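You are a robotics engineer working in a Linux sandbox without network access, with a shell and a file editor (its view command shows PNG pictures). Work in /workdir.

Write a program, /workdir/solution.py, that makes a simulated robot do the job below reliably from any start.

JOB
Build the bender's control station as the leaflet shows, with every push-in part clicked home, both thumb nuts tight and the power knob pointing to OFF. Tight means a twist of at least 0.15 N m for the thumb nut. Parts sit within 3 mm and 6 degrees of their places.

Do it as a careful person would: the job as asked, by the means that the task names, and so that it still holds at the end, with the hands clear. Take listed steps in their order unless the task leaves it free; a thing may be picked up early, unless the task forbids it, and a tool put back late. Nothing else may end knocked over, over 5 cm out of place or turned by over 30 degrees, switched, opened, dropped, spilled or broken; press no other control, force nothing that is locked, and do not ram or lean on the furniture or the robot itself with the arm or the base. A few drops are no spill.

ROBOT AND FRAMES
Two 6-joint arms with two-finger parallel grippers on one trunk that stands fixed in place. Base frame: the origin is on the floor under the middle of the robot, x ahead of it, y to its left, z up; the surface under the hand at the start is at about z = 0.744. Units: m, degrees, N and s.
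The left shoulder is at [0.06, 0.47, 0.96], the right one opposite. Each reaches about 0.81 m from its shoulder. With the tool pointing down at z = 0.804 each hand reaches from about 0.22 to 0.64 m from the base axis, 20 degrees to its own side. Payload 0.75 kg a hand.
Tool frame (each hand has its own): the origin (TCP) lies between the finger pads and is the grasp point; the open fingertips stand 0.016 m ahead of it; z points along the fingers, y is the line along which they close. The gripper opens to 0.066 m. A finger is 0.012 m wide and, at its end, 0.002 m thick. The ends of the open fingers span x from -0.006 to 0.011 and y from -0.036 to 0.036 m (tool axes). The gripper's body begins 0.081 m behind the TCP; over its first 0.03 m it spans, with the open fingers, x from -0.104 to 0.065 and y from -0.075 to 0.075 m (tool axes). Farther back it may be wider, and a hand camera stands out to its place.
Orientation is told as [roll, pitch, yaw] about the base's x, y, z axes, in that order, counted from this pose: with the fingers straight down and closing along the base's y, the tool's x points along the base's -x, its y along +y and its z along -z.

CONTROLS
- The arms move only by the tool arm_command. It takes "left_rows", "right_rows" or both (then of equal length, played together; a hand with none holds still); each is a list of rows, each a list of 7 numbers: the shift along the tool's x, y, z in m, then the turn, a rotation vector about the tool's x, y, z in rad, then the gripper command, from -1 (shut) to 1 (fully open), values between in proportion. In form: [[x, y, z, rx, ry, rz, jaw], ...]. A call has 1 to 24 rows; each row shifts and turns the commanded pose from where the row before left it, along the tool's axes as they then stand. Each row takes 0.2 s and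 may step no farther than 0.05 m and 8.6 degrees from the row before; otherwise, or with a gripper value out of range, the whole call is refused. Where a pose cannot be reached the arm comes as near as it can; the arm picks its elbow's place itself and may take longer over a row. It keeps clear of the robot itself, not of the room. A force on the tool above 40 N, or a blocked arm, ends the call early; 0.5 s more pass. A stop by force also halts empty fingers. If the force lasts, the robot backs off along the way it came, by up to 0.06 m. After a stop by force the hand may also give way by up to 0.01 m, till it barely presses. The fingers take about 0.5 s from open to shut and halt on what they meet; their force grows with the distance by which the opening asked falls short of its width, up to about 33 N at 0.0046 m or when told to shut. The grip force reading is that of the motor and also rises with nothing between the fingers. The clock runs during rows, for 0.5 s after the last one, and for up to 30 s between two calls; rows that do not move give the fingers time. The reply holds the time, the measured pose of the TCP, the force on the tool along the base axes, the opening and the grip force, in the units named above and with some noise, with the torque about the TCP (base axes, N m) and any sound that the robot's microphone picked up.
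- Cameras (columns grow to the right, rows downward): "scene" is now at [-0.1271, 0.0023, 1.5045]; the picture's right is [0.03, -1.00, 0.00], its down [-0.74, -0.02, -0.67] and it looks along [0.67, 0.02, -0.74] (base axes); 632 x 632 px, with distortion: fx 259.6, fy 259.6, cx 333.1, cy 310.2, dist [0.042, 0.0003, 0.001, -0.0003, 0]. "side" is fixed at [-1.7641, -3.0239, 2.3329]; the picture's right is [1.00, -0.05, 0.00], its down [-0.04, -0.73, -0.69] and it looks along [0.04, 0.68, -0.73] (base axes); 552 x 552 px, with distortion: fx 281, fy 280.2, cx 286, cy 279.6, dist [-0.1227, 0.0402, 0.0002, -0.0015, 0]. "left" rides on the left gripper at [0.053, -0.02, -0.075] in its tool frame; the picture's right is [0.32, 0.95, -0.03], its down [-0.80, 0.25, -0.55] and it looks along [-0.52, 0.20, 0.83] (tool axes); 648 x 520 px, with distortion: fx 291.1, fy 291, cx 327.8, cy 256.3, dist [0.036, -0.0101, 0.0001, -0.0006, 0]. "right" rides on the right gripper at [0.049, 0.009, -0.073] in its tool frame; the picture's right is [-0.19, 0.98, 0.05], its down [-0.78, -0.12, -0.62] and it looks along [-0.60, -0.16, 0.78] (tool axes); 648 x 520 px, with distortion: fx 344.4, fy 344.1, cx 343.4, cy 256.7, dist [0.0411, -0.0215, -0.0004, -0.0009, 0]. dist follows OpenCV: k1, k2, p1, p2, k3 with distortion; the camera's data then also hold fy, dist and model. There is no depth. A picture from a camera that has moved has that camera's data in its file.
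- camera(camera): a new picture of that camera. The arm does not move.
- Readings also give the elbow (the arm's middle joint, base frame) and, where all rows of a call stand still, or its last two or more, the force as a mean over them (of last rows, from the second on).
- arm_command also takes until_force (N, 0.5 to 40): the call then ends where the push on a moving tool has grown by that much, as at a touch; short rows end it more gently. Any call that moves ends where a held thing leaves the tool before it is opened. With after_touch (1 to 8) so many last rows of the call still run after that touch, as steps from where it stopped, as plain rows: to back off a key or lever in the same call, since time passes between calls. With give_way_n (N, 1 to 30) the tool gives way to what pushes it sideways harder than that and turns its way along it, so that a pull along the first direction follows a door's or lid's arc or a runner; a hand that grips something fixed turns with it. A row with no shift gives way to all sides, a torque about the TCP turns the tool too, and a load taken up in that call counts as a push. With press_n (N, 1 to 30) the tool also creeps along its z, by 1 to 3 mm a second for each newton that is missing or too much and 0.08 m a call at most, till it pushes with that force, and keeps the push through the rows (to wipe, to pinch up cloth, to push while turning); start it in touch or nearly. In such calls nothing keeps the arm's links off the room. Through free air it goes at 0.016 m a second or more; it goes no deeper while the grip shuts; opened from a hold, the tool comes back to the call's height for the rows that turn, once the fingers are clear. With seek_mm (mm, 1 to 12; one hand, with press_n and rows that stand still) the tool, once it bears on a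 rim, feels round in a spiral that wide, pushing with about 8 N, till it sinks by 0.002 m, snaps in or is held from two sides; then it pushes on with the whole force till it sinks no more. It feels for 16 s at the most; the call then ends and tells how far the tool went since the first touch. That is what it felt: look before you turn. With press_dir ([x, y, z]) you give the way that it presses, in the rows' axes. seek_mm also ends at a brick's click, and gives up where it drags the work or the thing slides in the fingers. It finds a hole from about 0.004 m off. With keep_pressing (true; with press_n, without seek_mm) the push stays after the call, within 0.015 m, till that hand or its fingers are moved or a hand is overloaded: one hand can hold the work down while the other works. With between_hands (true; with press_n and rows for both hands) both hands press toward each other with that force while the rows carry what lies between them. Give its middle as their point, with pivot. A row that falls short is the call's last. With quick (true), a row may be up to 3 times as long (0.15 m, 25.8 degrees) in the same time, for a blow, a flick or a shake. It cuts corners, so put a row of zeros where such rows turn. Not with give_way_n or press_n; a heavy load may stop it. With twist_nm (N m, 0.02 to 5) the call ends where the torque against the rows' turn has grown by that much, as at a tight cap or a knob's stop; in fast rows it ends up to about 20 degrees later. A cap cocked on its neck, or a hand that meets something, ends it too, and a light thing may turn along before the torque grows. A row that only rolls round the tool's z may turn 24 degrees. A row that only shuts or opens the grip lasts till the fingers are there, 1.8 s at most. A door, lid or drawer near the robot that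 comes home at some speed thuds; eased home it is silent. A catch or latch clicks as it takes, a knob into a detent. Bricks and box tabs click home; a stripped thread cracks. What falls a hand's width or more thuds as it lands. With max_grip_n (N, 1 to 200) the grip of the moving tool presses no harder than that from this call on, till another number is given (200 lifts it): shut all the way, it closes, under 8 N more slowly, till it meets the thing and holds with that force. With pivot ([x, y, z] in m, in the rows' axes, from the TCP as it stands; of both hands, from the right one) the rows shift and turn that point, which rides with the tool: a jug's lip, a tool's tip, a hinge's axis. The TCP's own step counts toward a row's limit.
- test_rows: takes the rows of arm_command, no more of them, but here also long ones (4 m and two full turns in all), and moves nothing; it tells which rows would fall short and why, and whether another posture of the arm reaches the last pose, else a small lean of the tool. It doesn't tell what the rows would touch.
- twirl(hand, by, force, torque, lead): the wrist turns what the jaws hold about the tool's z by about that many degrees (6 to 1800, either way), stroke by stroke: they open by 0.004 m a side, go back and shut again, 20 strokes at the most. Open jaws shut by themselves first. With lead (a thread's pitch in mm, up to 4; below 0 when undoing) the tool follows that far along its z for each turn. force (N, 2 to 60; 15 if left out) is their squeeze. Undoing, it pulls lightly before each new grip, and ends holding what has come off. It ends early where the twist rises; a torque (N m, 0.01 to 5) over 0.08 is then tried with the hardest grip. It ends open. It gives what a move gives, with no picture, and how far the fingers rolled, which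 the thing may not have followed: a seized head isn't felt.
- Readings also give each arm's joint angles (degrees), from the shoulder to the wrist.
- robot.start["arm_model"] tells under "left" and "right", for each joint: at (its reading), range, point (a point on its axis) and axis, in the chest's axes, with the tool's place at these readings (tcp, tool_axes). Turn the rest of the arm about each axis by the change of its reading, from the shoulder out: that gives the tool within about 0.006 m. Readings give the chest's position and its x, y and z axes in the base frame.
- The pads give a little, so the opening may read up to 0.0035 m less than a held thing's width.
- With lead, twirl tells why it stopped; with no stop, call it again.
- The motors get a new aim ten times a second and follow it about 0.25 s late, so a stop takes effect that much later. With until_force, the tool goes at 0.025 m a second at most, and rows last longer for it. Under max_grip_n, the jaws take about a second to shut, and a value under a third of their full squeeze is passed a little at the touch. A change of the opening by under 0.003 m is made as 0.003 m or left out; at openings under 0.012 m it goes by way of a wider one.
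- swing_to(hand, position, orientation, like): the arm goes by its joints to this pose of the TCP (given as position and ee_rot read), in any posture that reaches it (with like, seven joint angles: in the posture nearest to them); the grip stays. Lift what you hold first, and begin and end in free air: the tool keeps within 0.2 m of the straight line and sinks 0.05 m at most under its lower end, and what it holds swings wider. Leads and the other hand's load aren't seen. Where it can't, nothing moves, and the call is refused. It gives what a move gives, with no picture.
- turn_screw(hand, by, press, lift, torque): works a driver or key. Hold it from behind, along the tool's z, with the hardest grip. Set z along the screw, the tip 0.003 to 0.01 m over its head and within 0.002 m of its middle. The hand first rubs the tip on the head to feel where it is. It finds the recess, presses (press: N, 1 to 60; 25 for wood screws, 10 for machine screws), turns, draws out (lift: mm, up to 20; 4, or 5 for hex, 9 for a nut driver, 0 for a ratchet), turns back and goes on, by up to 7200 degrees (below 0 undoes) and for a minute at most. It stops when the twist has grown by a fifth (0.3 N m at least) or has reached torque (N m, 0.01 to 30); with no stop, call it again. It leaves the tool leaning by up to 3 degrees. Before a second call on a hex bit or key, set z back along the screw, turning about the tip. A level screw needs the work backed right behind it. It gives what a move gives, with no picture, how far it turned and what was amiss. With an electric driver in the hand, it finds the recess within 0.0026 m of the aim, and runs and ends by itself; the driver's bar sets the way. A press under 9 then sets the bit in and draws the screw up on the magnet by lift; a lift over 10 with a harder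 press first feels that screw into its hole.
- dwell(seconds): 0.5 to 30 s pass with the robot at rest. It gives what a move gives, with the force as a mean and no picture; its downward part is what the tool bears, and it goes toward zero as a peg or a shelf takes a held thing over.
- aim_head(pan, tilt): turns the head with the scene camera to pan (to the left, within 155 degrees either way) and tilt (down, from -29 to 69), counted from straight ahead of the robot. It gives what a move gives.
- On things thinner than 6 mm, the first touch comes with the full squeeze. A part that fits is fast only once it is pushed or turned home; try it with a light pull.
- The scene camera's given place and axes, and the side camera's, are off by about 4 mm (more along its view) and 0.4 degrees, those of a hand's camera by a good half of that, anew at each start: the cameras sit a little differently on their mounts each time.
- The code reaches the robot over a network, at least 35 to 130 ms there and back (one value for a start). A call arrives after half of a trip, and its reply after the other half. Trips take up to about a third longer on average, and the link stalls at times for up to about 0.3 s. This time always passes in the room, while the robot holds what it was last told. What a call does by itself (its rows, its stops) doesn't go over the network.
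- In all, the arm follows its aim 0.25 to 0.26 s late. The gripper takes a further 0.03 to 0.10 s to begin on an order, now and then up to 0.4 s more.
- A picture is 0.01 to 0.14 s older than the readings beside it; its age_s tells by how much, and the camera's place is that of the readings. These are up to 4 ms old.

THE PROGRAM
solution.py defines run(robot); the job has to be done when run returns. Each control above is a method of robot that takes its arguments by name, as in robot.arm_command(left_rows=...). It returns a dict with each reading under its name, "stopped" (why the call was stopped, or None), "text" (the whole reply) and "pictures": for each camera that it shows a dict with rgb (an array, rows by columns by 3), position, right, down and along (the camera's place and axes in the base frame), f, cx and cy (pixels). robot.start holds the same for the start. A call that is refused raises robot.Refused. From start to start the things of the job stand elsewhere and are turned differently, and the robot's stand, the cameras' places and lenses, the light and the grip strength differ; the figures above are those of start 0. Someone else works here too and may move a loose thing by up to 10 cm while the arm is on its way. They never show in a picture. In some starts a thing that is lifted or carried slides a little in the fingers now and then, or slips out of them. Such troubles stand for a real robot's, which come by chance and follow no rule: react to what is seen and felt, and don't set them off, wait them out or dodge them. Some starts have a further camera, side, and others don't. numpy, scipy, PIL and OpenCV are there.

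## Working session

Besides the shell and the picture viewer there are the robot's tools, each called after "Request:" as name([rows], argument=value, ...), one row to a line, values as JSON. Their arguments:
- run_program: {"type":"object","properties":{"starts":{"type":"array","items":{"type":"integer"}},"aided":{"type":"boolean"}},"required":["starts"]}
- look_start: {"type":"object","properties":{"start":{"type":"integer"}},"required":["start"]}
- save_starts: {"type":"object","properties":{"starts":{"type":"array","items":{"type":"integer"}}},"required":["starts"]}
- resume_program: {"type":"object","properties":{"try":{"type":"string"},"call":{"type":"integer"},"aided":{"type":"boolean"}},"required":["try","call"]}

Start 0 reads:
time: 0.0
left_position: [0.3443, 0.0857, 1.0406]
left_ee_rot: [0.7, 0.5, 0.0]
left_wrist_force: [-0.1, -0.2, -0.5]
left_torque: [0.04, -0.03, -0.01]
left_width: 0.0659
left_gripper_force: 0.0
left_joint angles: [53.5, 25.6, 0.0, 57.7, 0.0, 97.7, 53.5]
left_elbow: [0.169, 0.3229, 1.205]
right_position: [0.2599, -0.1296, 1.0916]
right_ee_rot: [-0.7, 0.4, 0.1]
right_wrist_force: [-1.0, -0.4, 0.0]
right_torque: [0.03, -0.02, -0.02]
right_width: 0.0659
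right_gripper_force: 0.0
right_joint angles: [59.6, 8.0, 0.0, 73.9, 0.0, 99.0, 59.5]
right_elbow: [0.1111, -0.3831, 1.2489]
chest position: [-0.0, 0.0001, 0.9601]
chest axes: [[1.0, 0.0, 0.0], [0.0, 1.0, 0.0], [0.0, 0.0, 1.0]]
head pan, tilt: [1.7, 47.6]
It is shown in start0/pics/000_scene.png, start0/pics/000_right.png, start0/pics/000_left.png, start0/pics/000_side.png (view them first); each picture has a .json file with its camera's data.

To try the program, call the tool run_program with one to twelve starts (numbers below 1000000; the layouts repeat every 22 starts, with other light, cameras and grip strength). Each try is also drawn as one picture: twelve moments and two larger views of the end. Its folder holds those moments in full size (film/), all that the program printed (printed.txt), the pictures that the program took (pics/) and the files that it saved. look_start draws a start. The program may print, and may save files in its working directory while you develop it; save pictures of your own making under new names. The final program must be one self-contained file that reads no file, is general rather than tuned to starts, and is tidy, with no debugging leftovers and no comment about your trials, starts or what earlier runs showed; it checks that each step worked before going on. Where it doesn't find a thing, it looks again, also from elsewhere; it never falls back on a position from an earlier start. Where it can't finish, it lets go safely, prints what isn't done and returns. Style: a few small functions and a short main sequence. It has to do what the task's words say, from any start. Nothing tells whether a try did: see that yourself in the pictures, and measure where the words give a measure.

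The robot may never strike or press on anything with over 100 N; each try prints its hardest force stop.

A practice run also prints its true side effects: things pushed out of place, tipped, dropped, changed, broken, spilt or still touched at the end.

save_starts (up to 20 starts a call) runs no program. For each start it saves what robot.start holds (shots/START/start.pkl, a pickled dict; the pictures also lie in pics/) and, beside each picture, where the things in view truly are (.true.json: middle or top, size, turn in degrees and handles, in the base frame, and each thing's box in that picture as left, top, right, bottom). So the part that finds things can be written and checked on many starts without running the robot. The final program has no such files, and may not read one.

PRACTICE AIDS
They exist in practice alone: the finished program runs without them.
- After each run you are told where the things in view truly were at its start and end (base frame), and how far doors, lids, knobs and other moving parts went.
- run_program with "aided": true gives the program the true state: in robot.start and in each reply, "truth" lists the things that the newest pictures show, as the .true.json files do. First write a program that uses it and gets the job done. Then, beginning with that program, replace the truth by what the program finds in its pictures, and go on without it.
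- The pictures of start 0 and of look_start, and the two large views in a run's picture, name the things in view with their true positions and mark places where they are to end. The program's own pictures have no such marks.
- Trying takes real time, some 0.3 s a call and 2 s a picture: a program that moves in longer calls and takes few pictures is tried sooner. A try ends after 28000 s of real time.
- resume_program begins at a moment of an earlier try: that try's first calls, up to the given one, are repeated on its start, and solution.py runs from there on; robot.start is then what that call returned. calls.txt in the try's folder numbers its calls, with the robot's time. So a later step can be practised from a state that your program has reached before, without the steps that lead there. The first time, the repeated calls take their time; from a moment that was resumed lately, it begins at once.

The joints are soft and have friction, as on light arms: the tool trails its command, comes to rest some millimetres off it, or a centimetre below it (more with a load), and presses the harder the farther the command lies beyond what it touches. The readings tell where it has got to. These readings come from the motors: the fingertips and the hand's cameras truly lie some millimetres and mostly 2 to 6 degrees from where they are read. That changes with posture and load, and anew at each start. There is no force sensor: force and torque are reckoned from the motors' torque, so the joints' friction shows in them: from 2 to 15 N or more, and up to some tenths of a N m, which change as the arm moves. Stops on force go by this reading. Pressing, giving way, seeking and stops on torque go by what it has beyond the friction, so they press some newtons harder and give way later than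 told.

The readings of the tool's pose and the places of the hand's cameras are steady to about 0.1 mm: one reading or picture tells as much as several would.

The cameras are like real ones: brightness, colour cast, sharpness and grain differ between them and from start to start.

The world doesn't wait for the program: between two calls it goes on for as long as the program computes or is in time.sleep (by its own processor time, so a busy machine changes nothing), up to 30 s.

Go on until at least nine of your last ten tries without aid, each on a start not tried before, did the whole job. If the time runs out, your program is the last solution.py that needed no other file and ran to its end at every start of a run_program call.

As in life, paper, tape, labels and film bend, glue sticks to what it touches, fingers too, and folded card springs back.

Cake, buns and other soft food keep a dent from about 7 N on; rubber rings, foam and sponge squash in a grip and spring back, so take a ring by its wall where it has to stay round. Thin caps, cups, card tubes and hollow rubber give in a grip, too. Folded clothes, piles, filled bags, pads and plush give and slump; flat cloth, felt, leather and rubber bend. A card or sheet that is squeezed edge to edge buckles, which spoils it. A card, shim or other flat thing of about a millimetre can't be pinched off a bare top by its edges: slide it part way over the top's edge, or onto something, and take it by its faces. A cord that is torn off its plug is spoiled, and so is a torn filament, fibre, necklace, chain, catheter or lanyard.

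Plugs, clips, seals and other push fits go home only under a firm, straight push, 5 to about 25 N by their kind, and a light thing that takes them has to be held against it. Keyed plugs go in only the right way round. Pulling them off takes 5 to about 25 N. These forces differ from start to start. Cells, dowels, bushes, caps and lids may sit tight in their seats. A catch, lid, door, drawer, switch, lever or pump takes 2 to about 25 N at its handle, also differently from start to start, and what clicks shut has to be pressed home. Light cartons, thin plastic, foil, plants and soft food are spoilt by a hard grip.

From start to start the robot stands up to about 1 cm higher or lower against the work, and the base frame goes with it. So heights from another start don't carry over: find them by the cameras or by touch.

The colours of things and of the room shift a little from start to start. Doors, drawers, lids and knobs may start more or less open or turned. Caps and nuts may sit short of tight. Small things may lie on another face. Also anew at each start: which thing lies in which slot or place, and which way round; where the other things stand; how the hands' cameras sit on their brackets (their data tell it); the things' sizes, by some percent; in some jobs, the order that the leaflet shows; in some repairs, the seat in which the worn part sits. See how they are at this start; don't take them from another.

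```bash
cd /workdir; ls -laR . | head -50; for f in start0/pics/*.json; do echo $f; cat $f; echo; done; nproc; python3 -c "import cv2, scipy, numpy; print(cv2.__version__, scipy.__version__, numpy.__version__)"
```

```text
.:
total 16
drwxr-xr-x  4 agent agent 4096 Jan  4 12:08 .
drwxr-xr-x 22 root  root  4096 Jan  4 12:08 ..
drwxr-xr-x  2 agent agent 4096 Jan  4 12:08 pics
drwxr-xr-x  3 agent agent 4096 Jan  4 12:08 start0

./pics:
total 8
drwxr-xr-x 2 agent agent 4096 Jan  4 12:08 .
drwxr-xr-x 4 agent agent 4096 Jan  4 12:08 ..

./start0:
total 12
drwxr-xr-x 3 agent agent 4096 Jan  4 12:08 .
drwxr-xr-x 4 agent agent 4096 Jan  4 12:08 ..
drwxr-xr-x 2 agent agent 4096 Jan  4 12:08 pics

./start0/pics:
total 2028
drwxr-xr-x 2 agent agent   4096 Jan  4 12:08 .
drwxr-xr-x 3 agent agent   4096 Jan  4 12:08 ..
-rw-r--r-- 1 agent agent    275 Jan  1  1970 000_left.json
-rw-r--r-- 1 agent agent 497642 Jan  1  1970 000_left.png
-rw-r--r-- 1 agent agent    279 Jan  1  1970 000_right.json
-rw-r--r-- 1 agent agent 500051 Jan  1  1970 000_right.png
-rw-r--r-- 1 agent agent    272 Jan  1  1970 000_scene.json
-rw-r--r-- 1 agent agent 588191 Jan  1  1970 000_scene.png
-rw-r--r-- 1 agent agent    279 Jan  1  1970 000_side.json
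-rw-r--r-- 1 agent agent 457660 Jan  1  1970 000_side.png
start0/pics/000_left.json
{"position": [0.2923, 0.0643, 1.116], "right": [-0.3179, 0.9472, 0.0409], "down": [0.8007, 0.2452, 0.5467], "along": [0.5077, 0.2066, -0.8364], "f": 291.1, "cx": 327.8, "cy": 256.3, "fy": 291.0, "dist": [0.036, -0.0101, 0.0001, -0.0006, 0], "model": "radial", "age_s": 0.048}
start0/pics/000_right.json
{"position": [0.2114, -0.1189, 1.1631], "right": [0.1897, 0.9796, -0.0662], "down": [0.7801, -0.1095, 0.616], "along": [0.5962, -0.1685, -0.785], "f": 344.4, "cx": 343.4, "cy": 256.7, "fy": 344.1, "dist": [0.0411, -0.0215, -0.0004, -0.0009, 0], "model": "radial", "age_s": 0.025}
start0/pics/000_scene.json
{"position": [-0.1271, 0.0023, 1.5045], "right": [0.0297, -0.9996, 0.0], "down": [-0.7381, -0.022, -0.6744], "along": [0.6741, 0.02, -0.7384], "f": 259.6, "cx": 333.1, "cy": 310.2, "fy": 259.6, "dist": [0.042, 0.0003, 0.001, -0.0003, 0], "model": "radial", "age_s": 0.039}
start0/pics/000_side.json
{"position": [-1.7641, -3.0239, 2.3329], "right": [0.9986, -0.0533, 0.0], "down": [-0.0388, -0.7267, -0.6859], "along": [0.0366, 0.6849, -0.7277], "f": 281.0, "cx": 286.0, "cy": 279.6, "fy": 280.2, "dist": [-0.1227, 0.0402, 0.0002, -0.0015, 0], "model": "radial", "age_s": 0.029}
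2
4.12.0 1.16.1 2.3.5
```

View /workdir/start0/pics/000_scene.png

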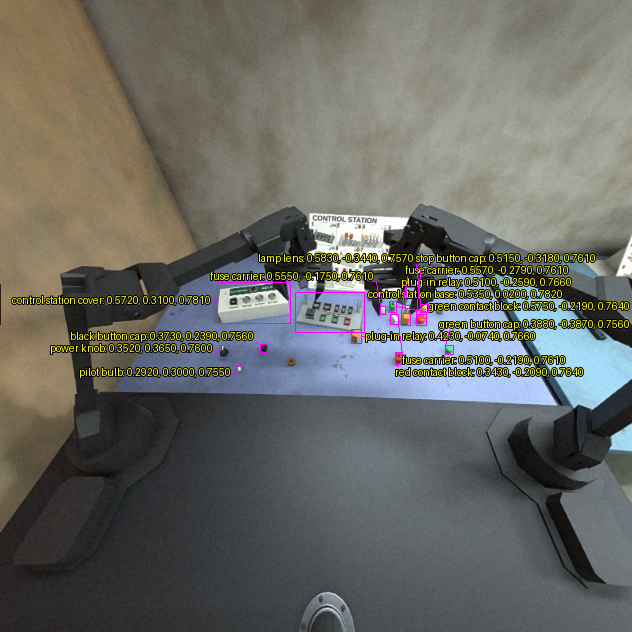

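View /workdir/start0/pics/000_right.png

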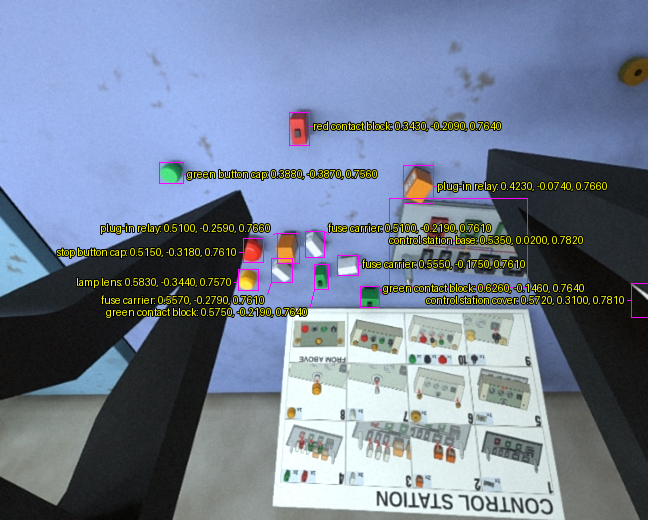

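View /workdir/start0/pics/000_left.png

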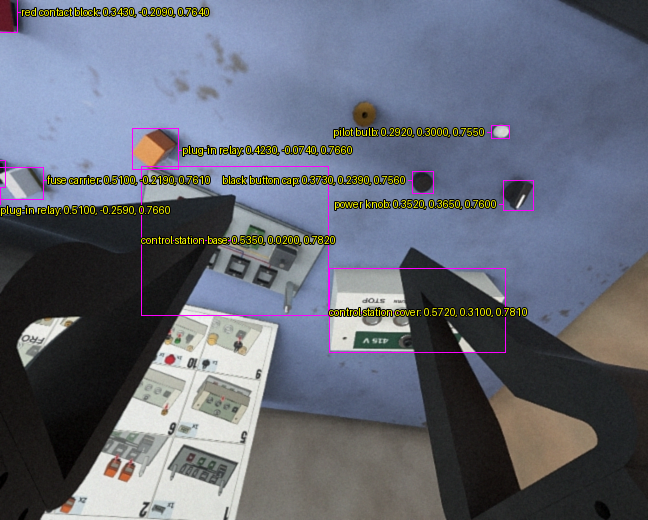

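View /workdir/start0/pics/000_side.png

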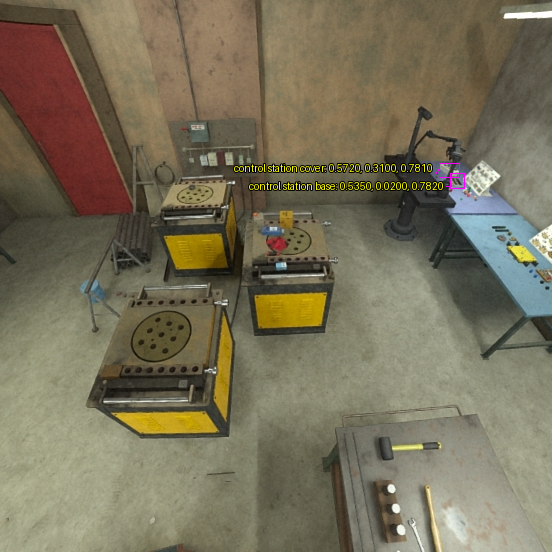

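Request:
save_starts(starts=[0,1,2,3,4,5,6,7,8,9,10,11,12,13,14,15,16,17,18,19])

```text
shots/0: start.pkl, pics/000_scene.true.json, pics/000_right.true.json, pics/000_left.true.json, pics/000_side.true.json
shots/1: start.pkl, pics/000_scene.true.json, pics/000_right.true.json, pics/000_left.true.json, pics/000_side.true.json
shots/2: start.pkl, pics/000_scene.true.json, pics/000_right.true.json, pics/000_left.true.json, pics/000_side.true.json
shots/3: start.pkl, pics/000_scene.true.json, pics/000_right.true.json, pics/000_left.true.json, pics/000_side.true.json
shots/4: start.pkl, pics/000_scene.true.json, pics/000_right.true.json, pics/000_left.true.json, pics/000_side.true.json
shots/5: start.pkl, pics/000_scene.true.json, pics/000_right.true.json, pics/000_left.true.json, pics/000_side.true.json
shots/6: start.pkl, pics/000_scene.true.json, pics/000_right.true.json, pics/000_left.true.json, pics/000_side.true.json
shots/7: start.pkl, pics/000_scene.true.json, pics/000_right.true.json, pics/000_left.true.json, pics/000_side.true.json
shots/8: start.pkl, pics/000_scene.true.json, pics/000_right.true.json, pics/000_left.true.json, pics/000_side.true.json
shots/9: start.pkl, pics/000_scene.true.json, pics/000_right.true.json, pics/000_left.true.json, pics/000_side.true.json
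shots/10: start.pkl, pics/000_scene.true.json, pics/000_right.true.json, pics/000_left.true.json, pics/000_side.true.json
shots/11: start.pkl, pics/000_scene.true.json, pics/000_right.true.json, pics/000_left.true.json, pics/000_side.true.json
shots/12: start.pkl, pics/000_scene.true.json, pics/000_right.true.json, pics/000_left.true.json, pics/000_side.true.json
shots/13: start.pkl, pics/000_scene.true.json, pics/000_right.true.json, pics/000_left.true.json, pics/000_side.true.json
shots/14: start.pkl, pics/000_scene.true.json, pics/000_right.true.json, pics/000_left.true.json, pics/000_side.true.json
shots/15: start.pkl, pics/000_scene.true.json, pics/000_right.true.json, pics/000_left.true.json, pics/000_side.true.json
shots/16: start.pkl, pics/000_scene.true.json, pics/000_right.true.json, pics/000_left.true.json, pics/000_side.true.json
shots/17: start.pkl, pics/000_scene.true.json, pics/000_right.true.json, pics/000_left.true.json, pics/000_side.true.json
shots/18: start.pkl, pics/000_scene.true.json, pics/000_right.true.json, pics/000_left.true.json, pics/000_side.true.json
shots/19: start.pkl, pics/000_scene.true.json, pics/000_right.true.json, pics/000_left.true.json, pics/000_side.true.json
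```

Request:
look_start(start=1)

```text
time: 0.0
left_position: [0.3231, 0.1455, 1.0514]
left_ee_rot: [0.6, 0.5, -0.1]
left_wrist_force: [0.2, -0.3, -0.2]
left_torque: [0.01, 0.03, -0.02]
left_width: 0.0661
left_gripper_force: 0.1
left_joint angles: [50.9, 12.1, 0.0, 76.0, 0.0, 92.9, 50.8]
left_elbow: [0.136, 0.3759, 1.2411]
right_position: [0.3431, -0.0855, 1.0186]
right_ee_rot: [-0.8, 0.5, 0.0]
right_wrist_force: [-0.7, -0.7, 0.4]
right_torque: [0.02, -0.01, -0.05]
right_width: 0.0661
right_gripper_force: 0.0
right_joint angles: [53.7, 25.1, 0.0, 62.7, 0.0, 93.2, 53.6]
right_elbow: [0.1671, -0.324, 1.207]
chest position: [0.0001, -0.0, 0.9601]
chest axes: [[1.0, 0.0, 0.0], [0.0, 1.0, 0.0], [0.0, 0.0, 1.0]]
head pan, tilt: [14.5, 42.5]
pictures: runs/002_start1/pics/000_scene.png, runs/002_start1/pics/000_right.png, runs/002_start1/pics/000_left.png, runs/002_start1/pics/000_side.png
```

```bash
cd /workdir; ls shots/0 shots/0/pics; cat shots/0/pics/000_scene.true.json; echo; cat shots/0/pics/000_left.true.json; python3 -c "
import pickle
d=pickle.load(open('shots/0/start.pkl','rb'))
for k,v in d.items():
    if k=='pictures':
        for c,p in v.items(): print(c,{a:(b if a!='rgb' else b.shape) for a,b in p.items()})
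    else: print(k,repr(v))
"
```

```text
shots/0:
pics
start.pkl

shots/0/pics:
000_left.json
000_left.png
000_left.true.json
000_right.json
000_right.png
000_right.true.json
000_scene.json
000_scene.png
000_scene.true.json
000_side.json
000_side.png
000_side.true.json
{"time_s": 0.0, "things": [{"name": "control station base", "centre": [0.535, 0.02, 0.782], "size": [0.246, 0.123, 0.075], "yaw": -100.0, "tilt": 0, "foot_top_z": [0.744, 0.82], "box": [295, 292, 364, 332]}, {"name": "control station cover", "centre": [0.572, 0.31, 0.781], "size": [0.246, 0.123, 0.073], "yaw": -77.0, "tilt": 0, "foot_top_z": [0.744, 0.817], "box": [217, 282, 290, 323]}, {"name": "plug-in relay", "centre": [0.423, -0.074, 0.766], "size": [0.028, 0.023, 0.044], "yaw": 150.0, "tilt": 0, "foot_top_z": [0.744, 0.788], "box": [351, 329, 361, 343]}, {"name": "plug-in relay", "centre": [0.51, -0.259, 0.766], "size": [0.028, 0.023, 0.044], "yaw": 177.0, "tilt": 0, "foot_top_z": [0.744, 0.788], "box": [401, 313, 410, 325]}, {"name": "fuse carrier", "centre": [0.555, -0.175, 0.761], "size": [0.013, 0.029, 0.033], "yaw": -172.0, "tilt": 0, "foot_top_z": [0.744, 0.777], "box": [380, 306, 385, 314]}, {"name": "fuse carrier", "centre": [0.51, -0.219, 0.761], "size": [0.013, 0.029, 0.033], "yaw": -66.0, "tilt": 0, "foot_top_z": [0.744, 0.777], "box": [390, 314, 398, 324]}, {"name": "fuse carrier", "centre": [0.557, -0.279, 0.761], "size": [0.013, 0.029, 0.033], "yaw": -58.0, "tilt": 0, "foot_top_z": [0.744, 0.777], "box": [405, 305, 409, 313]}, {"name": "green contact block", "centre": [0.575, -0.219, 0.764], "size": [0.016, 0.029, 0.039], "yaw": 93.0, "tilt": 0, "foot_top_z": [0.744, 0.783], "box": [389, 301, 396, 312]}, {"name": "green contact block", "centre": [0.626, -0.146, 0.764], "size": [0.016, 0.029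, 0.039], "yaw": -6.0, "tilt": 0, "foot_top_z": [0.744, 0.783]}, {"name": "red contact block", "centre": [0.343, -0.209, 0.764], "size": [0.016, 0.029, 0.039], "yaw": -94.0, "tilt": 0, "foot_top_z": [0.744, 0.783], "box": [395, 352, 401, 364]}, {"name": "green button cap", "centre": [0.388, -0.387, 0.756], "size": [0.024, 0.024, 0.023], "yaw": -99.0, "tilt": 0, "foot_top_z": [0.744, 0.767], "box": [445, 345, 453, 354]}, {"name": "black button cap", "centre": [0.373, 0.239, 0.756], "size": [0.024, 0.024, 0.023], "yaw": -118.0, "tilt": 0, "foot_top_z": [0.744, 0.767], "box": [260, 344, 267, 352]}, {"name": "stop button cap", "centre": [0.515, -0.318, 0.761], "size": [0.036, 0.036, 0.033], "yaw": -78.0, "tilt": 0, "foot_top_z": [0.744, 0.777], "box": [416, 314, 426, 325]}, {"name": "power knob", "centre": [0.352, 0.365, 0.76], "size": [0.029, 0.036, 0.031], "yaw": -80.0, "tilt": 0, "foot_top_z": [0.744, 0.775], "box": [219, 345, 229, 357]}, {"name": "pilot bulb", "centre": [0.292, 0.3, 0.755], "size": [0.013, 0.013, 0.021], "yaw": -44.0, "tilt": 0, "foot_top_z": [0.744, 0.766], "box": [237, 366, 241, 373]}, {"name": "lamp lens", "centre": [0.583, -0.344, 0.757], "size": [0.027, 0.027, 0.025], "yaw": -76.0, "tilt": 0, "foot_top_z": [0.744, 0.769], "box": [420, 304, 428, 312]}]}
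{"time_s": 0.0, "things": [{"name": "control station base", "centre": [0.535, 0.02, 0.782], "size": [0.246, 0.123, 0.075], "yaw": -100.0, "tilt": 0, "foot_top_z": [0.744, 0.82], "box": [141, 166, 328, 315]}, {"name": "control station cover", "centre": [0.572, 0.31, 0.781], "size": [0.246, 0.123, 0.073], "yaw": -77.0, "tilt": 0, "foot_top_z": [0.744, 0.817], "box": [329, 268, 505, 352]}, {"name": "plug-in relay", "centre": [0.423, -0.074, 0.766], "size": [0.028, 0.023, 0.044], "yaw": 150.0, "tilt": 0, "foot_top_z": [0.744, 0.788], "box": [132, 128, 178, 169]}, {"name": "plug-in relay", "centre": [0.51, -0.259, 0.766], "size": [0.028, 0.023, 0.044], "yaw": 177.0, "tilt": 0, "foot_top_z": [0.744, 0.788], "box": [-7, 160, 5, 187]}, {"name": "fuse carrier", "centre": [0.555, -0.175, 0.761], "size": [0.013, 0.029, 0.033], "yaw": -172.0, "tilt": 0, "foot_top_z": [0.744, 0.777]}, {"name": "fuse carrier", "centre": [0.51, -0.219, 0.761], "size": [0.013, 0.029, 0.033], "yaw": -66.0, "tilt": 0, "foot_top_z": [0.744, 0.777], "box": [-2, 167, 43, 199]}, {"name": "fuse carrier", "centre": [0.557, -0.279, 0.761], "size": [0.013, 0.029, 0.033], "yaw": -58.0, "tilt": 0, "foot_top_z": [0.744, 0.777]}, {"name": "green contact block", "centre": [0.575, -0.219, 0.764], "size": [0.016, 0.029, 0.039], "yaw": 93.0, "tilt": 0, "foot_top_z": [0.744, 0.783]}, {"name": "green contact block", "centre": [0.626, -0.146, 0.764], "size": [0.016, 0.029, 0.039], "yaw": -6.0, "tilt": 0, "foot_top_z": [0.744, 0.783]}, {"name": "red contact block", "centre": [0.343, -0.209, 0.764], "size": [0.016, 0.029, 0.039], "yaw": -94.0, "tilt": 0, "foot_top_z": [0.744, 0.783], "box": [-8, -11, 17, 32]}, {"name": "green button cap", "centre": [0.388, -0.387, 0.756], "size": [0.024, 0.024, 0.023], "yaw": -99.0, "tilt": 0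, "foot_top_z": [0.744, 0.767]}, {"name": "black button cap", "centre": [0.373, 0.239, 0.756], "size": [0.024, 0.024, 0.023], "yaw": -118.0, "tilt": 0, "foot_top_z": [0.744, 0.767], "box": [412, 171, 433, 193]}, {"name": "stop button cap", "centre": [0.515, -0.318, 0.761], "size": [0.036, 0.036, 0.033], "yaw": -78.0, "tilt": 0, "foot_top_z": [0.744, 0.777]}, {"name": "power knob", "centre": [0.352, 0.365, 0.76], "size": [0.029, 0.036, 0.031], "yaw": -80.0, "tilt": 0, "foot_top_z": [0.744, 0.775], "box": [503, 180, 533, 210]}, {"name": "pilot bulb", "centre": [0.292, 0.3, 0.755], "size": [0.013, 0.013, 0.021], "yaw": -44.0, "tilt": 0, "foot_top_z": [0.744, 0.766], "box": [491, 125, 509, 138]}, {"name": "lamp lens", "centre": [0.583, -0.344, 0.757], "size": [0.027, 0.027, 0.025], "yaw": -76.0, "tilt": 0, "foot_top_z": [0.744, 0.769]}]}stopped None
text 'time: 0.0\nleft_position: [0.3443, 0.0857, 1.0406]\nleft_ee_rot: [0.7, 0.5, 0.0]\nleft_wrist_force: [-0.1, -0.2, -0.5]\nleft_torque: [0.04, -0.03, -0.01]\nleft_width: 0.0659\nleft_gripper_force: 0.0\nleft_joint angles: [53.5, 25.6, 0.0, 57.7, 0.0, 97.7, 53.5]\nleft_elbow: [0.169, 0.3229, 1.205]\nright_position: [0.2599, -0.1296, 1.0916]\nright_ee_rot: [-0.7, 0.4, 0.1]\nright_wrist_force: [-1.0, -0.4, 0.0]\nright_torque: [0.03, -0.02, -0.02]\nright_width: 0.0659\nright_gripper_force: 0.0\nright_joint angles: [59.6, 8.0, 0.0, 73.9, 0.0, 99.0, 59.5]\nright_elbow: [0.1111, -0.3831, 1.2489]\nchest position: [-0.0, 0.0001, 0.9601]\nchest axes: [[1.0, 0.0, 0.0], [0.0, 1.0, 0.0], [0.0, 0.0, 1.0]]\nhead pan, tilt: [1.7, 47.6]'
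time 0.0
left_position [0.3443, 0.0857, 1.0406]
left_ee_rot [0.7, 0.5, 0.0]
left_wrist_force [-0.1, -0.2, -0.5]
left_torque [0.04, -0.03, -0.01]
left_width 0.0659
left_gripper_force 0.0
left_joint angles [53.5, 25.6, 0.0, 57.7, 0.0, 97.7, 53.5]
left_elbow [0.169, 0.3229, 1.205]
right_position [0.2599, -0.1296, 1.0916]
right_ee_rot [-0.7, 0.4, 0.1]
right_wrist_force [-1.0, -0.4, 0.0]
right_torque [0.03, -0.02, -0.02]
right_width 0.0659
right_gripper_force 0.0
right_joint angles [59.6, 8.0, 0.0, 73.9, 0.0, 99.0, 59.5]
right_elbow [0.1111, -0.3831, 1.2489]
chest position [-0.0, 0.0001, 0.9601]
chest axes [[1.0, 0.0, 0.0], [0.0, 1.0, 0.0], [0.0, 0.0, 1.0]]
head pan, tilt [1.7, 47.6]
scene {'position': array([-0.1271,  0.0023,  1.5045]), 'right': array([ 0.0297, -0.9996,  0.    ]), 'down': array([-0.7381, -0.022 , -0.6744]), 'along': array([ 0.6741,  0.02  , -0.7384]), 'f': 259.6, 'cx': 333.1, 'cy': 310.2, 'fy': 259.6, 'dist': array([ 0.042 ,  0.0003,  0.001 , -0.0003,  0.    ]), 'model': 'radial', 'age_s': 0.039, 'rgb': (632, 632, 3)}
right {'position': array([ 0.2114, -0.1189,  1.1631]), 'right': array([ 0.1897,  0.9796, -0.0662]), 'down': array([ 0.7801, -0.1095,  0.616 ]), 'along': array([ 0.5962, -0.1685, -0.785 ]), 'f': 344.4, 'cx': 343.4, 'cy': 256.7, 'fy': 344.1, 'dist': array([ 0.0411, -0.0215, -0.0004, -0.0009,  0.    ]), 'model': 'radial', 'age_s': 0.025, 'rgb': (520, 648, 3)}
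left {'position': array([0.2923, 0.0643, 1.116 ]), 'right': array([-0.3179,  0.9472,  0.0409]), 'down': array([0.8007, 0.2452, 0.5467]), 'along': array([ 0.5077,  0.2066, -0.8364]), 'f': 291.1, 'cx': 327.8, 'cy': 256.3, 'fy': 291.0, 'dist': array([ 0.036 , -0.0101,  0.0001, -0.0006,  0.    ]), 'model': 'radial', 'age_s': 0.048, 'rgb': (520, 648, 3)}
side {'position': array([-1.7641, -3.0239,  2.3329]), 'right': array([ 0.9986, -0.0533,  0.    ]), 'down': array([-0.0388, -0.7267, -0.6859]), 'along': array([ 0.0366,  0.6849, -0.7277]), 'f': 281.0, 'cx': 286.0, 'cy': 279.6, 'fy': 280.2, 'dist': array([-0.1227,  0.0402,  0.0002, -0.0015,  0.    ]), 'model': 'radial', 'age_s': 0.029, 'rgb': (552, 552, 3)}
arm_model {'left': {'at': [53.53, 25.55, 0.0, 57.69, 0.01, 97.67, 53.5], 'range': [[-175.0, 175.0], [-104.0, 70.0], [0.0, 0.0], [2.0, 178.0], [-175.0, 175.0], [-105.0, 126.0], [-175.0, 175.0]], 'point': [[0.06, 0.47, -0.048], [0.06, 0.47, 0.0], [0.06, 0.47, 0.0], [0.1688, 0.3227, 0.245], [0.2869, 0.163, 0.2685], [0.3459, 0.0832, 0.2803], [0.3449, 0.0845, 0.1756]], 'axis': [[0.0, 0.0, -1.0], [0.8042, 0.5944, 0.0], [0.0, 0.0, 0.0], [0.8042, 0.5944, 0.0], [-0.5902, 0.7986, -0.1178], [0.8042, 0.5944, -0.0002], [0.0096, -0.0126, 0.9999]], 'slides': [False, False, False, False, False, False, False], 'tcp': [0.3441, 0.0857, 0.0806], 'tool_axes': [[-1.0, -0.0003, 0.0088], [-0.0002, 0.9999, 0.0126], [-0.0088, 0.0126, -0.9999]]}, 'right': {'at': [59.58, 7.98, 0.0, 73.85, 0.01, 98.98, 59.47], 'range': [[-175.0, 175.0], [-104.0, 70.0], [0.0, 0.0], [2.0, 178.0], [-175.0, 175.0], [-105.0, 126.0], [-175.0, 175.0]], 'point': [[0.06, -0.47, -0.0481], [0.06, -0.47, 0.0], [0.06, -0.47, 0.0], [0.111, -0.3832, 0.2888], [0.2112, -0.2125, 0.3172], [0.2613, -0.1271, 0.3314], [0.2605, -0.1284, 0.2267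]], 'axis': [[0.0, 0.0, 1.0], [-0.8624, 0.5063, 0.0], [0.0, 0.0, 0.0], [-0.8624, 0.5063, 0.0], [0.5012, 0.8536, 0.142], [-0.8624, 0.5063, 0.0002], [-0.0074, -0.0121, -0.9999]], 'slides': [False, False, False, False, False, False, False], 'tcp': [0.2599, -0.1295, 0.1317], 'tool_axes': [[-1.0, -0.0012, 0.0066], [-0.0013, 0.9999, -0.0121], [-0.0066, -0.0121, -0.9999]]}}
```

View /workdir/runs/002_start1/pics/000_scene.png

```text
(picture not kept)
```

```bash
cd /workdir; cat > /tmp/t.py <<'E'
import json,glob
for s in range(20):
    T={}
    for f in glob.glob(f'shots/{s}/pics/*.true.json'):
        d=json.load(open(f))
        ks=set(d.keys())-{'time_s','things'}
        if ks: print(ks)
        for t in d['things']:
            T[(t['name'],tuple(t['centre']))]=t
    print('START',s,len(T))
    for k,t in sorted(T.items()):
        ex={a:b for a,b in t.items() if a not in('name','centre','size','yaw','tilt','foot_top_z','box')}
        if s<2 or 'station' in k[0] or t['tilt']!=0 or ex or not any(w in k[0] for w in ['relay','fuse','block','cap','knob','bulb','lens']): print('  ',t['name'],t['centre'],t['size'],t['yaw'],t['tilt'],t['foot_top_z'],ex)
E
python3 /tmp/t.py; python3 -c "import matplotlib; print(matplotlib.__version__)"; pip list 2>/dev/null; which gcc g++ cc; free -g
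```

```text
START 0 16
   black button cap [0.373, 0.239, 0.756] [0.024, 0.024, 0.023] -118.0 0 [0.744, 0.767] {}
   control station base [0.535, 0.02, 0.782] [0.246, 0.123, 0.075] -100.0 0 [0.744, 0.82] {}
   control station cover [0.572, 0.31, 0.781] [0.246, 0.123, 0.073] -77.0 0 [0.744, 0.817] {}
   fuse carrier [0.51, -0.219, 0.761] [0.013, 0.029, 0.033] -66.0 0 [0.744, 0.777] {}
   fuse carrier [0.555, -0.175, 0.761] [0.013, 0.029, 0.033] -172.0 0 [0.744, 0.777] {}
   fuse carrier [0.557, -0.279, 0.761] [0.013, 0.029, 0.033] -58.0 0 [0.744, 0.777] {}
   green button cap [0.388, -0.387, 0.756] [0.024, 0.024, 0.023] -99.0 0 [0.744, 0.767] {}
   green contact block [0.575, -0.219, 0.764] [0.016, 0.029, 0.039] 93.0 0 [0.744, 0.783] {}
   green contact block [0.626, -0.146, 0.764] [0.016, 0.029, 0.039] -6.0 0 [0.744, 0.783] {}
   lamp lens [0.583, -0.344, 0.757] [0.027, 0.027, 0.025] -76.0 0 [0.744, 0.769] {}
   pilot bulb [0.292, 0.3, 0.755] [0.013, 0.013, 0.021] -44.0 0 [0.744, 0.766] {}
   plug-in relay [0.423, -0.074, 0.766] [0.028, 0.023, 0.044] 150.0 0 [0.744, 0.788] {}
   plug-in relay [0.51, -0.259, 0.766] [0.028, 0.023, 0.044] 177.0 0 [0.744, 0.788] {}
   power knob [0.352, 0.365, 0.76] [0.029, 0.036, 0.031] -80.0 0 [0.744, 0.775] {}
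   red contact block [0.343, -0.209, 0.764] [0.016, 0.029, 0.039] -94.0 0 [0.744, 0.783] {}
   stop button cap [0.515, -0.318, 0.761] [0.036, 0.036, 0.033] -78.0 0 [0.744, 0.777] {}
START 1 16
   black button cap [0.518, -0.111, 0.752] [0.025, 0.025, 0.024] -89.0 0 [0.74, 0.764] {}
   control station base [0.448, 0.147, 0.78] [0.259, 0.129, 0.079] -79.0 0 [0.74, 0.819] {}
   control station cover [0.508, 0.462, 0.778] [0.259, 0.129, 0.076] -87.0 0 [0.74, 0.817] {}
   fuse carrier [0.415, -0.032, 0.757] [0.014, 0.03, 0.035] 108.0 0 [0.74, 0.775] {}
   fuse carrier [0.533, -0.055, 0.757] [0.014, 0.03, 0.035] -53.0 0 [0.74, 0.775] {}
   fuse carrier [0.703, -0.219, 0.757] [0.014, 0.03, 0.035] 5.0 0 [0.74, 0.775] {}
   green button cap [0.47, -0.203, 0.752] [0.025, 0.025, 0.024] -64.0 0 [0.74, 0.764] {}
   green contact block [0.572, -0.086, 0.761] [0.017, 0.03, 0.041] 105.0 0 [0.74, 0.781] {}
   green contact block [0.638, -0.184, 0.761] [0.017, 0.03, 0.041] 35.0 0 [0.74, 0.781] {}
   lamp lens [0.249, 0.48, 0.753] [0.028, 0.028, 0.026] -86.0 0 [0.74, 0.766] {}
   pilot bulb [0.374, 0.375, 0.752] [0.013, 0.013, 0.023] -71.0 0 [0.74, 0.763] {}
   plug-in relay [0.552, -0.142, 0.763] [0.029, 0.024, 0.046] -60.0 0 [0.74, 0.787] {}
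   plug-in relay [0.623, -0.101, 0.763] [0.029, 0.024, 0.046] -89.0 0 [0.74, 0.787] {}
   power knob [0.57, 0.009, 0.756] [0.03, 0.038, 0.032] -100.0 0 [0.74, 0.773] {}
   red contact block [0.372, -0.07, 0.761] [0.017, 0.03, 0.041] -106.0 0 [0.74, 0.781] {}
   stop button cap [0.435, -0.095, 0.757] [0.038, 0.038, 0.035] -64.0 0 [0.74, 0.775] {}
START 2 16
   control station base [0.515, -0.081, 0.784] [0.258, 0.129, 0.079] -113.0 0 [0.745, 0.824] {}
   control station cover [0.707, 0.171, 0.783] [0.258, 0.129, 0.076] -99.0 0 [0.745, 0.821] {}
START 3 16
   control station base [0.526, 0.007, 0.78] [0.252, 0.126, 0.077] -73.0 0 [0.742, 0.819] {}
   control station cover [0.602, 0.304, 0.779] [0.252, 0.126, 0.075] -112.0 0 [0.742, 0.816] {}
START 4 16
   control station base [0.472, 0.18, 0.785] [0.249, 0.124, 0.076] -69.0 0 [0.747, 0.823] {}
   control station cover [0.583, 0.371, 0.784] [0.249, 0.124, 0.073] -83.0 0 [0.747, 0.82] {}
START 5 16
   control station base [0.574, -0.019, 0.769] [0.233, 0.116, 0.071] -105.0 0 [0.733, 0.805] {}
   control station cover [0.629, 0.256, 0.768] [0.233, 0.116, 0.069] -104.0 0 [0.734, 0.802] {}
START 6 16
   control station base [0.455, -0.076, 0.785] [0.232, 0.116, 0.071] -108.0 0 [0.75, 0.821] {}
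   control station cover [0.666, 0.202, 0.784] [0.232, 0.116, 0.068] -97.0 0 [0.75, 0.818] {}
START 7 16
   control station base [0.473, -0.016, 0.77] [0.233, 0.117, 0.071] -52.0 0 [0.734, 0.805] {}
   control station cover [0.613, 0.245, 0.768] [0.233, 0.117, 0.069] -80.0 0 [0.734, 0.803] {}
   thumb nut [0.35, 0.135, 0.742] [0.024, 0.024, 0.016] -100.0 0 [0.734, 0.75] {}
START 8 16
   control station base [0.423, 0.071, 0.77] [0.235, 0.117, 0.072] -107.0 0 [0.735, 0.806] {}
   control station cover [0.568, 0.329, 0.769] [0.235, 0.117, 0.069] -79.0 0 [0.734, 0.804] {}
START 9 16
   control station base [0.561, 0.054, 0.783] [0.234, 0.117, 0.072] -73.0 0 [0.747, 0.819] {}
   control station cover [0.645, 0.352, 0.782] [0.234, 0.117, 0.069] -77.0 0 [0.747, 0.816] {}
START 10 16
   control station base [0.493, 0.076, 0.78] [0.229, 0.114, 0.07] -85.0 0 [0.745, 0.815] {}
   control station cover [0.64, 0.391, 0.779] [0.229, 0.114, 0.068] -72.0 0 [0.745, 0.813] {}
START 11 16
   control station base [0.512, 0.067, 0.784] [0.223, 0.112, 0.068] -71.0 0 [0.75, 0.818] {}
   control station cover [0.556, 0.345, 0.783] [0.223, 0.112, 0.066] -103.0 0 [0.75, 0.816] {}
START 12 16
   control station base [0.528, 0.019, 0.787] [0.247, 0.124, 0.076] -62.0 0 [0.749, 0.825] {}
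   control station cover [0.622, 0.376, 0.786] [0.247, 0.124, 0.073] -88.0 0 [0.749, 0.822] {}
START 13 16
   control station base [0.559, -0.007, 0.769] [0.229, 0.114, 0.07] -88.0 0 [0.734, 0.804] {}
   control station cover [0.61, 0.307, 0.768] [0.229, 0.114, 0.068] -98.0 0 [0.734, 0.802] {}
START 14 16
   control station base [0.533, -0.057, 0.776] [0.257, 0.129, 0.079] -81.0 0 [0.737, 0.816] {}
   control station cover [0.608, 0.261, 0.775] [0.257, 0.129, 0.076] -89.0 0 [0.737, 0.813] {}
START 15 16
   control station base [0.479, -0.065, 0.773] [0.237, 0.118, 0.073] -96.0 0 [0.737, 0.809] {}
   control station cover [0.629, 0.202, 0.772] [0.237, 0.118, 0.07] -77.0 0 [0.737, 0.807] {}
START 16 16
   control station base [0.481, 0.053, 0.773] [0.227, 0.113, 0.069] -65.0 0 [0.738, 0.808] {}
   control station cover [0.684, 0.351, 0.772] [0.227, 0.113, 0.067] -98.0 0 [0.739, 0.805] {}
START 17 16
   control station base [0.48, 0.094, 0.779] [0.245, 0.123, 0.075] -85.0 0 [0.741, 0.816] {}
   control station cover [0.59, 0.438, 0.777] [0.245, 0.123, 0.072] -72.0 0 [0.741, 0.814] {}
START 18 16
   control station base [0.439, 0.15, 0.772] [0.247, 0.124, 0.076] -85.0 0 [0.734, 0.81] {}
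   control station cover [0.615, 0.465, 0.771] [0.247, 0.124, 0.073] -85.0 0 [0.734, 0.807] {}
START 19 16
   control station base [0.455, 0.08, 0.783] [0.235, 0.117, 0.072] -94.0 0 [0.747, 0.819] {}
   control station cover [0.581, 0.386, 0.782] [0.235, 0.117, 0.069] -100.0 0 [0.747, 0.817] {}
   thumb nut [0.339, 0.153, 0.755] [0.024, 0.024, 0.016] -108.0 0 [0.747, 0.763] {}
               total        used        free      shared  buff/cache   available
Mem:               3           0           3           0           0           3
Swap:              0           0           0Traceback (most recent call last):
  File "<string>", line 1, in <module>
    import matplotlib; print(matplotlib.__version__)
    ^^^^^^^^^^^^^^^^^
ModuleNotFoundError: No module named 'matplotlib'
which: no gcc in (/usr/local/sbin:/usr/local/bin:/usr/sbin:/usr/bin:/sbin:/bin)
which: no g++ in (/usr/local/sbin:/usr/local/bin:/usr/sbin:/usr/bin:/sbin:/bin)
which: no cc in (/usr/local/sbin:/usr/local/bin:/usr/sbin:/usr/bin:/sbin:/bin)
```

Request:
save_starts(starts=[20,21])

```text
shots/20: start.pkl, pics/000_scene.true.json, pics/000_right.true.json, pics/000_left.true.json, pics/000_side.true.json
shots/21: start.pkl, pics/000_scene.true.json, pics/000_right.true.json, pics/000_left.true.json, pics/000_side.true.json
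```

```bash
cd /workdir; mkdir -p v; cat > /tmp/t.py <<'E'
import pickle,cv2,numpy as np
def proj(p,P):
    R=np.array([p['right'],p['down'],p['along']]); q=(P-p['position'])@R.T
    x=q[...,0]/q[...,2]; y=q[...,1]/q[...,2]; k1,k2,p1,p2,k3=p['dist']; r2=x*x+y*y; c=1+k1*r2+k2*r2*r2
    return np.stack([(x*c+2*p1*x*y+p2*(r2+2*x*x))*p['f']+p['cx'],(y*c+p1*(r2+2*y*y)+2*p2*x*y)*p['fy']+p['cy']],-1)
ims=[]
for s in range(22):
    d=pickle.load(open(f'shots/{s}/start.pkl','rb')); p=d['pictures']['scene']
    print(s,d['left_position'],d['right_position'],d['head pan, tilt'],[(c,q['f'],q['rgb'].shape[:2]) for c,q in d['pictures'].items()])
    X,Y=np.meshgrid(np.arange(1.0,0.15,-0.002),np.arange(0.65,-0.6,-0.002),indexing='ij')
    uv=proj(p,np.stack([X,Y,0*X+0.745],-1)).astype(np.float32)
    im=cv2.remap(p['rgb'],uv[...,0],uv[...,1],cv2.INTER_CUBIC)[...,::-1].copy()
    cv2.putText(im,str(s),(5,25),0,1,(0,255,255),2); ims.append(im)
ims+=[ims[0]*0]*2
for k in range(2):
    cv2.imwrite(f'v/m{k}.png',np.vstack([np.hstack(ims[12*k+3*i:12*k+3*i+3]) for i in range(4)]))
E
python3 /tmp/t.py
```

```text
0 [0.3443, 0.0857, 1.0406] [0.2599, -0.1296, 1.0916] [1.7, 47.6] [('scene', 259.6, (632, 632)), ('right', 344.4, (520, 648)), ('left', 291.1, (520, 648)), ('side', 281.0, (552, 552))]
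1 [0.3231, 0.1455, 1.0514] [0.3431, -0.0855, 1.0186] [14.5, 42.5] [('scene', 314.4, (632, 632)), ('right', 324.7, (520, 648)), ('left', 297.6, (520, 648)), ('side', 402.5, (552, 552))]
2 [0.3519, 0.0377, 1.0055] [0.3835, -0.3672, 1.0833] [-4.9, 42.0] [('scene', 328.4, (632, 632)), ('right', 294.9, (520, 648)), ('left', 337.7, (520, 648)), ('side', 290.7, (552, 552))]
3 [0.3479, 0.0644, 0.9674] [0.3784, -0.2449, 1.0587] [7.0, 60.4] [('scene', 292.4, (632, 632)), ('right', 334.8, (520, 648)), ('left', 308.1, (520, 648)), ('side', 339.4, (552, 552))]
4 [0.3607, 0.2126, 1.0343] [0.3432, -0.0861, 0.9711] [12.4, 47.3] [('scene', 280.2, (632, 632)), ('right', 275.1, (520, 648)), ('left', 323.3, (520, 648)), ('side', 308.5, (552, 552))]
5 [0.3486, 0.0609, 0.9903] [0.424, -0.3726, 0.9968] [-2.4, 54.7] [('scene', 332.2, (632, 632)), ('right', 284.1, (520, 648)), ('left', 285.9, (520, 648)), ('side', 288.6, (552, 552))]
6 [0.3379, 0.1061, 1.0075] [0.311, -0.1699, 1.0759] [-5.9, 43.8] [('scene', 283.0, (632, 632)), ('right', 294.6, (520, 648)), ('left', 358.4, (520, 648)), ('side', 237.3, (552, 552))]
7 [0.3538, 0.0099, 0.9869] [0.4093, -0.3461, 1.0507] [-1.6, 54.1] [('scene', 276.0, (632, 632)), ('right', 329.3, (520, 648)), ('left', 331.0, (520, 648)), ('side', 269.1, (552, 552))]
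8 [0.3541, 0.2852, 1.0722] [0.3681, -0.6636, 1.0314] [1.9, 48.5] [('scene', 249.5, (632, 632)), ('right', 289.1, (520, 648)), ('left', 300.6, (520, 648)), ('side', 326.0, (552, 552))]
9 [0.2673, 0.1134, 1.0767] [0.3167, -0.1588, 1.0272] [6.5, 45.6] [('scene', 278.8, (632, 632)), ('right', 341.8, (520, 648)), ('left', 340.2, (520, 648)), ('side', 255.7, (552, 552))]
10 [0.3322, 0.124, 1.0338] [0.3352, -0.1139, 1.0357] [7.6, 55.0] [('scene', 237.2, (632, 632)), ('right', 316.9, (520, 648)), ('left', 359.2, (520, 648)), ('side', 307.2, (552, 552))]
11 [0.3236, 0.1447, 1.0467] [0.3233, -0.1457, 1.0309] [1.1, 49.9] [('scene', 282.3, (632, 632)), ('right', 336.7, (520, 648)), ('left', 330.7, (520, 648)), ('side', 383.1, (552, 552))]
12 [0.2755, 0.0921, 1.0907] [0.3028, -0.1848, 1.1014] [11.8, 49.0] [('scene', 290.1, (632, 632)), ('right', 347.6, (520, 648)), ('left', 342.9, (520, 648)), ('side', 330.9, (552, 552))]
13 [0.3497, 0.0551, 0.9905] [0.3637, -0.2064, 1.04] [-2.0, 56.1] [('scene', 262.1, (632, 632)), ('right', 330.8, (520, 648)), ('left', 305.2, (520, 648)), ('side', 287.3, (552, 552))]
14 [0.3538, 0.0071, 0.9635] [0.433, -0.3889, 1.0167] [-2.2, 45.1] [('scene', 278.0, (632, 632)), ('right', 333.6, (520, 648)), ('left', 283.3, (520, 648)), ('side', 231.7, (552, 552))]
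15 [0.3535, 0.0153, 0.9569] [0.4025, -0.3178, 1.0584] [2.6, 47.9] [('scene', 295.9, (632, 632)), ('right', 319.8, (520, 648)), ('left', 295.1, (520, 648)), ('side', 312.3, (552, 552))]
16 [0.2869, 0.0444, 1.0569] [0.409, -0.3218, 1.0754] [-1.5, 49.9] [('scene', 224.4, (632, 632)), ('right', 319.4, (520, 648)), ('left', 312.4, (520, 648)), ('side', 297.1, (552, 552))]
17 [0.2719, 0.1021, 1.0592] [0.3482, -0.2315, 0.9992] [6.2, 58.2] [('scene', 281.9, (632, 632)), ('right', 336.5, (520, 648)), ('left', 364.8, (520, 648)), ('side', 299.3, (552, 552))]
18 [0.4496, 0.3386, 1.0024] [0.3388, -0.1041, 0.9924] [14.3, 45.7] [('scene', 292.6, (632, 632)), ('right', 354.7, (520, 648)), ('left', 283.2, (520, 648)), ('side', 276.0, (552, 552))]
19 [0.3248, 0.1425, 1.0523] [0.3093, -0.7366, 1.0592] [3.8, 57.3] [('scene', 268.1, (632, 632)), ('right', 282.1, (520, 648)), ('left', 312.5, (520, 648)), ('side', 284.9, (552, 552))]
20 [0.3308, 0.1282, 1.0103] [0.4003, -0.2429, 1.0136] [-0.3, 54.3] [('scene', 327.4, (632, 632)), ('right', 313.1, (520, 648)), ('left', 341.0, (520, 648)), ('side', 259.9, (552, 552))]
21 [0.3889, 0.1531, 0.9721] [0.3135, -0.1656, 1.0788] [9.8, 52.7] [('scene', 277.0, (632, 632)), ('right', 288.2, (520, 648)), ('left', 300.8, (520, 648)), ('side', 338.4, (552, 552))]
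```

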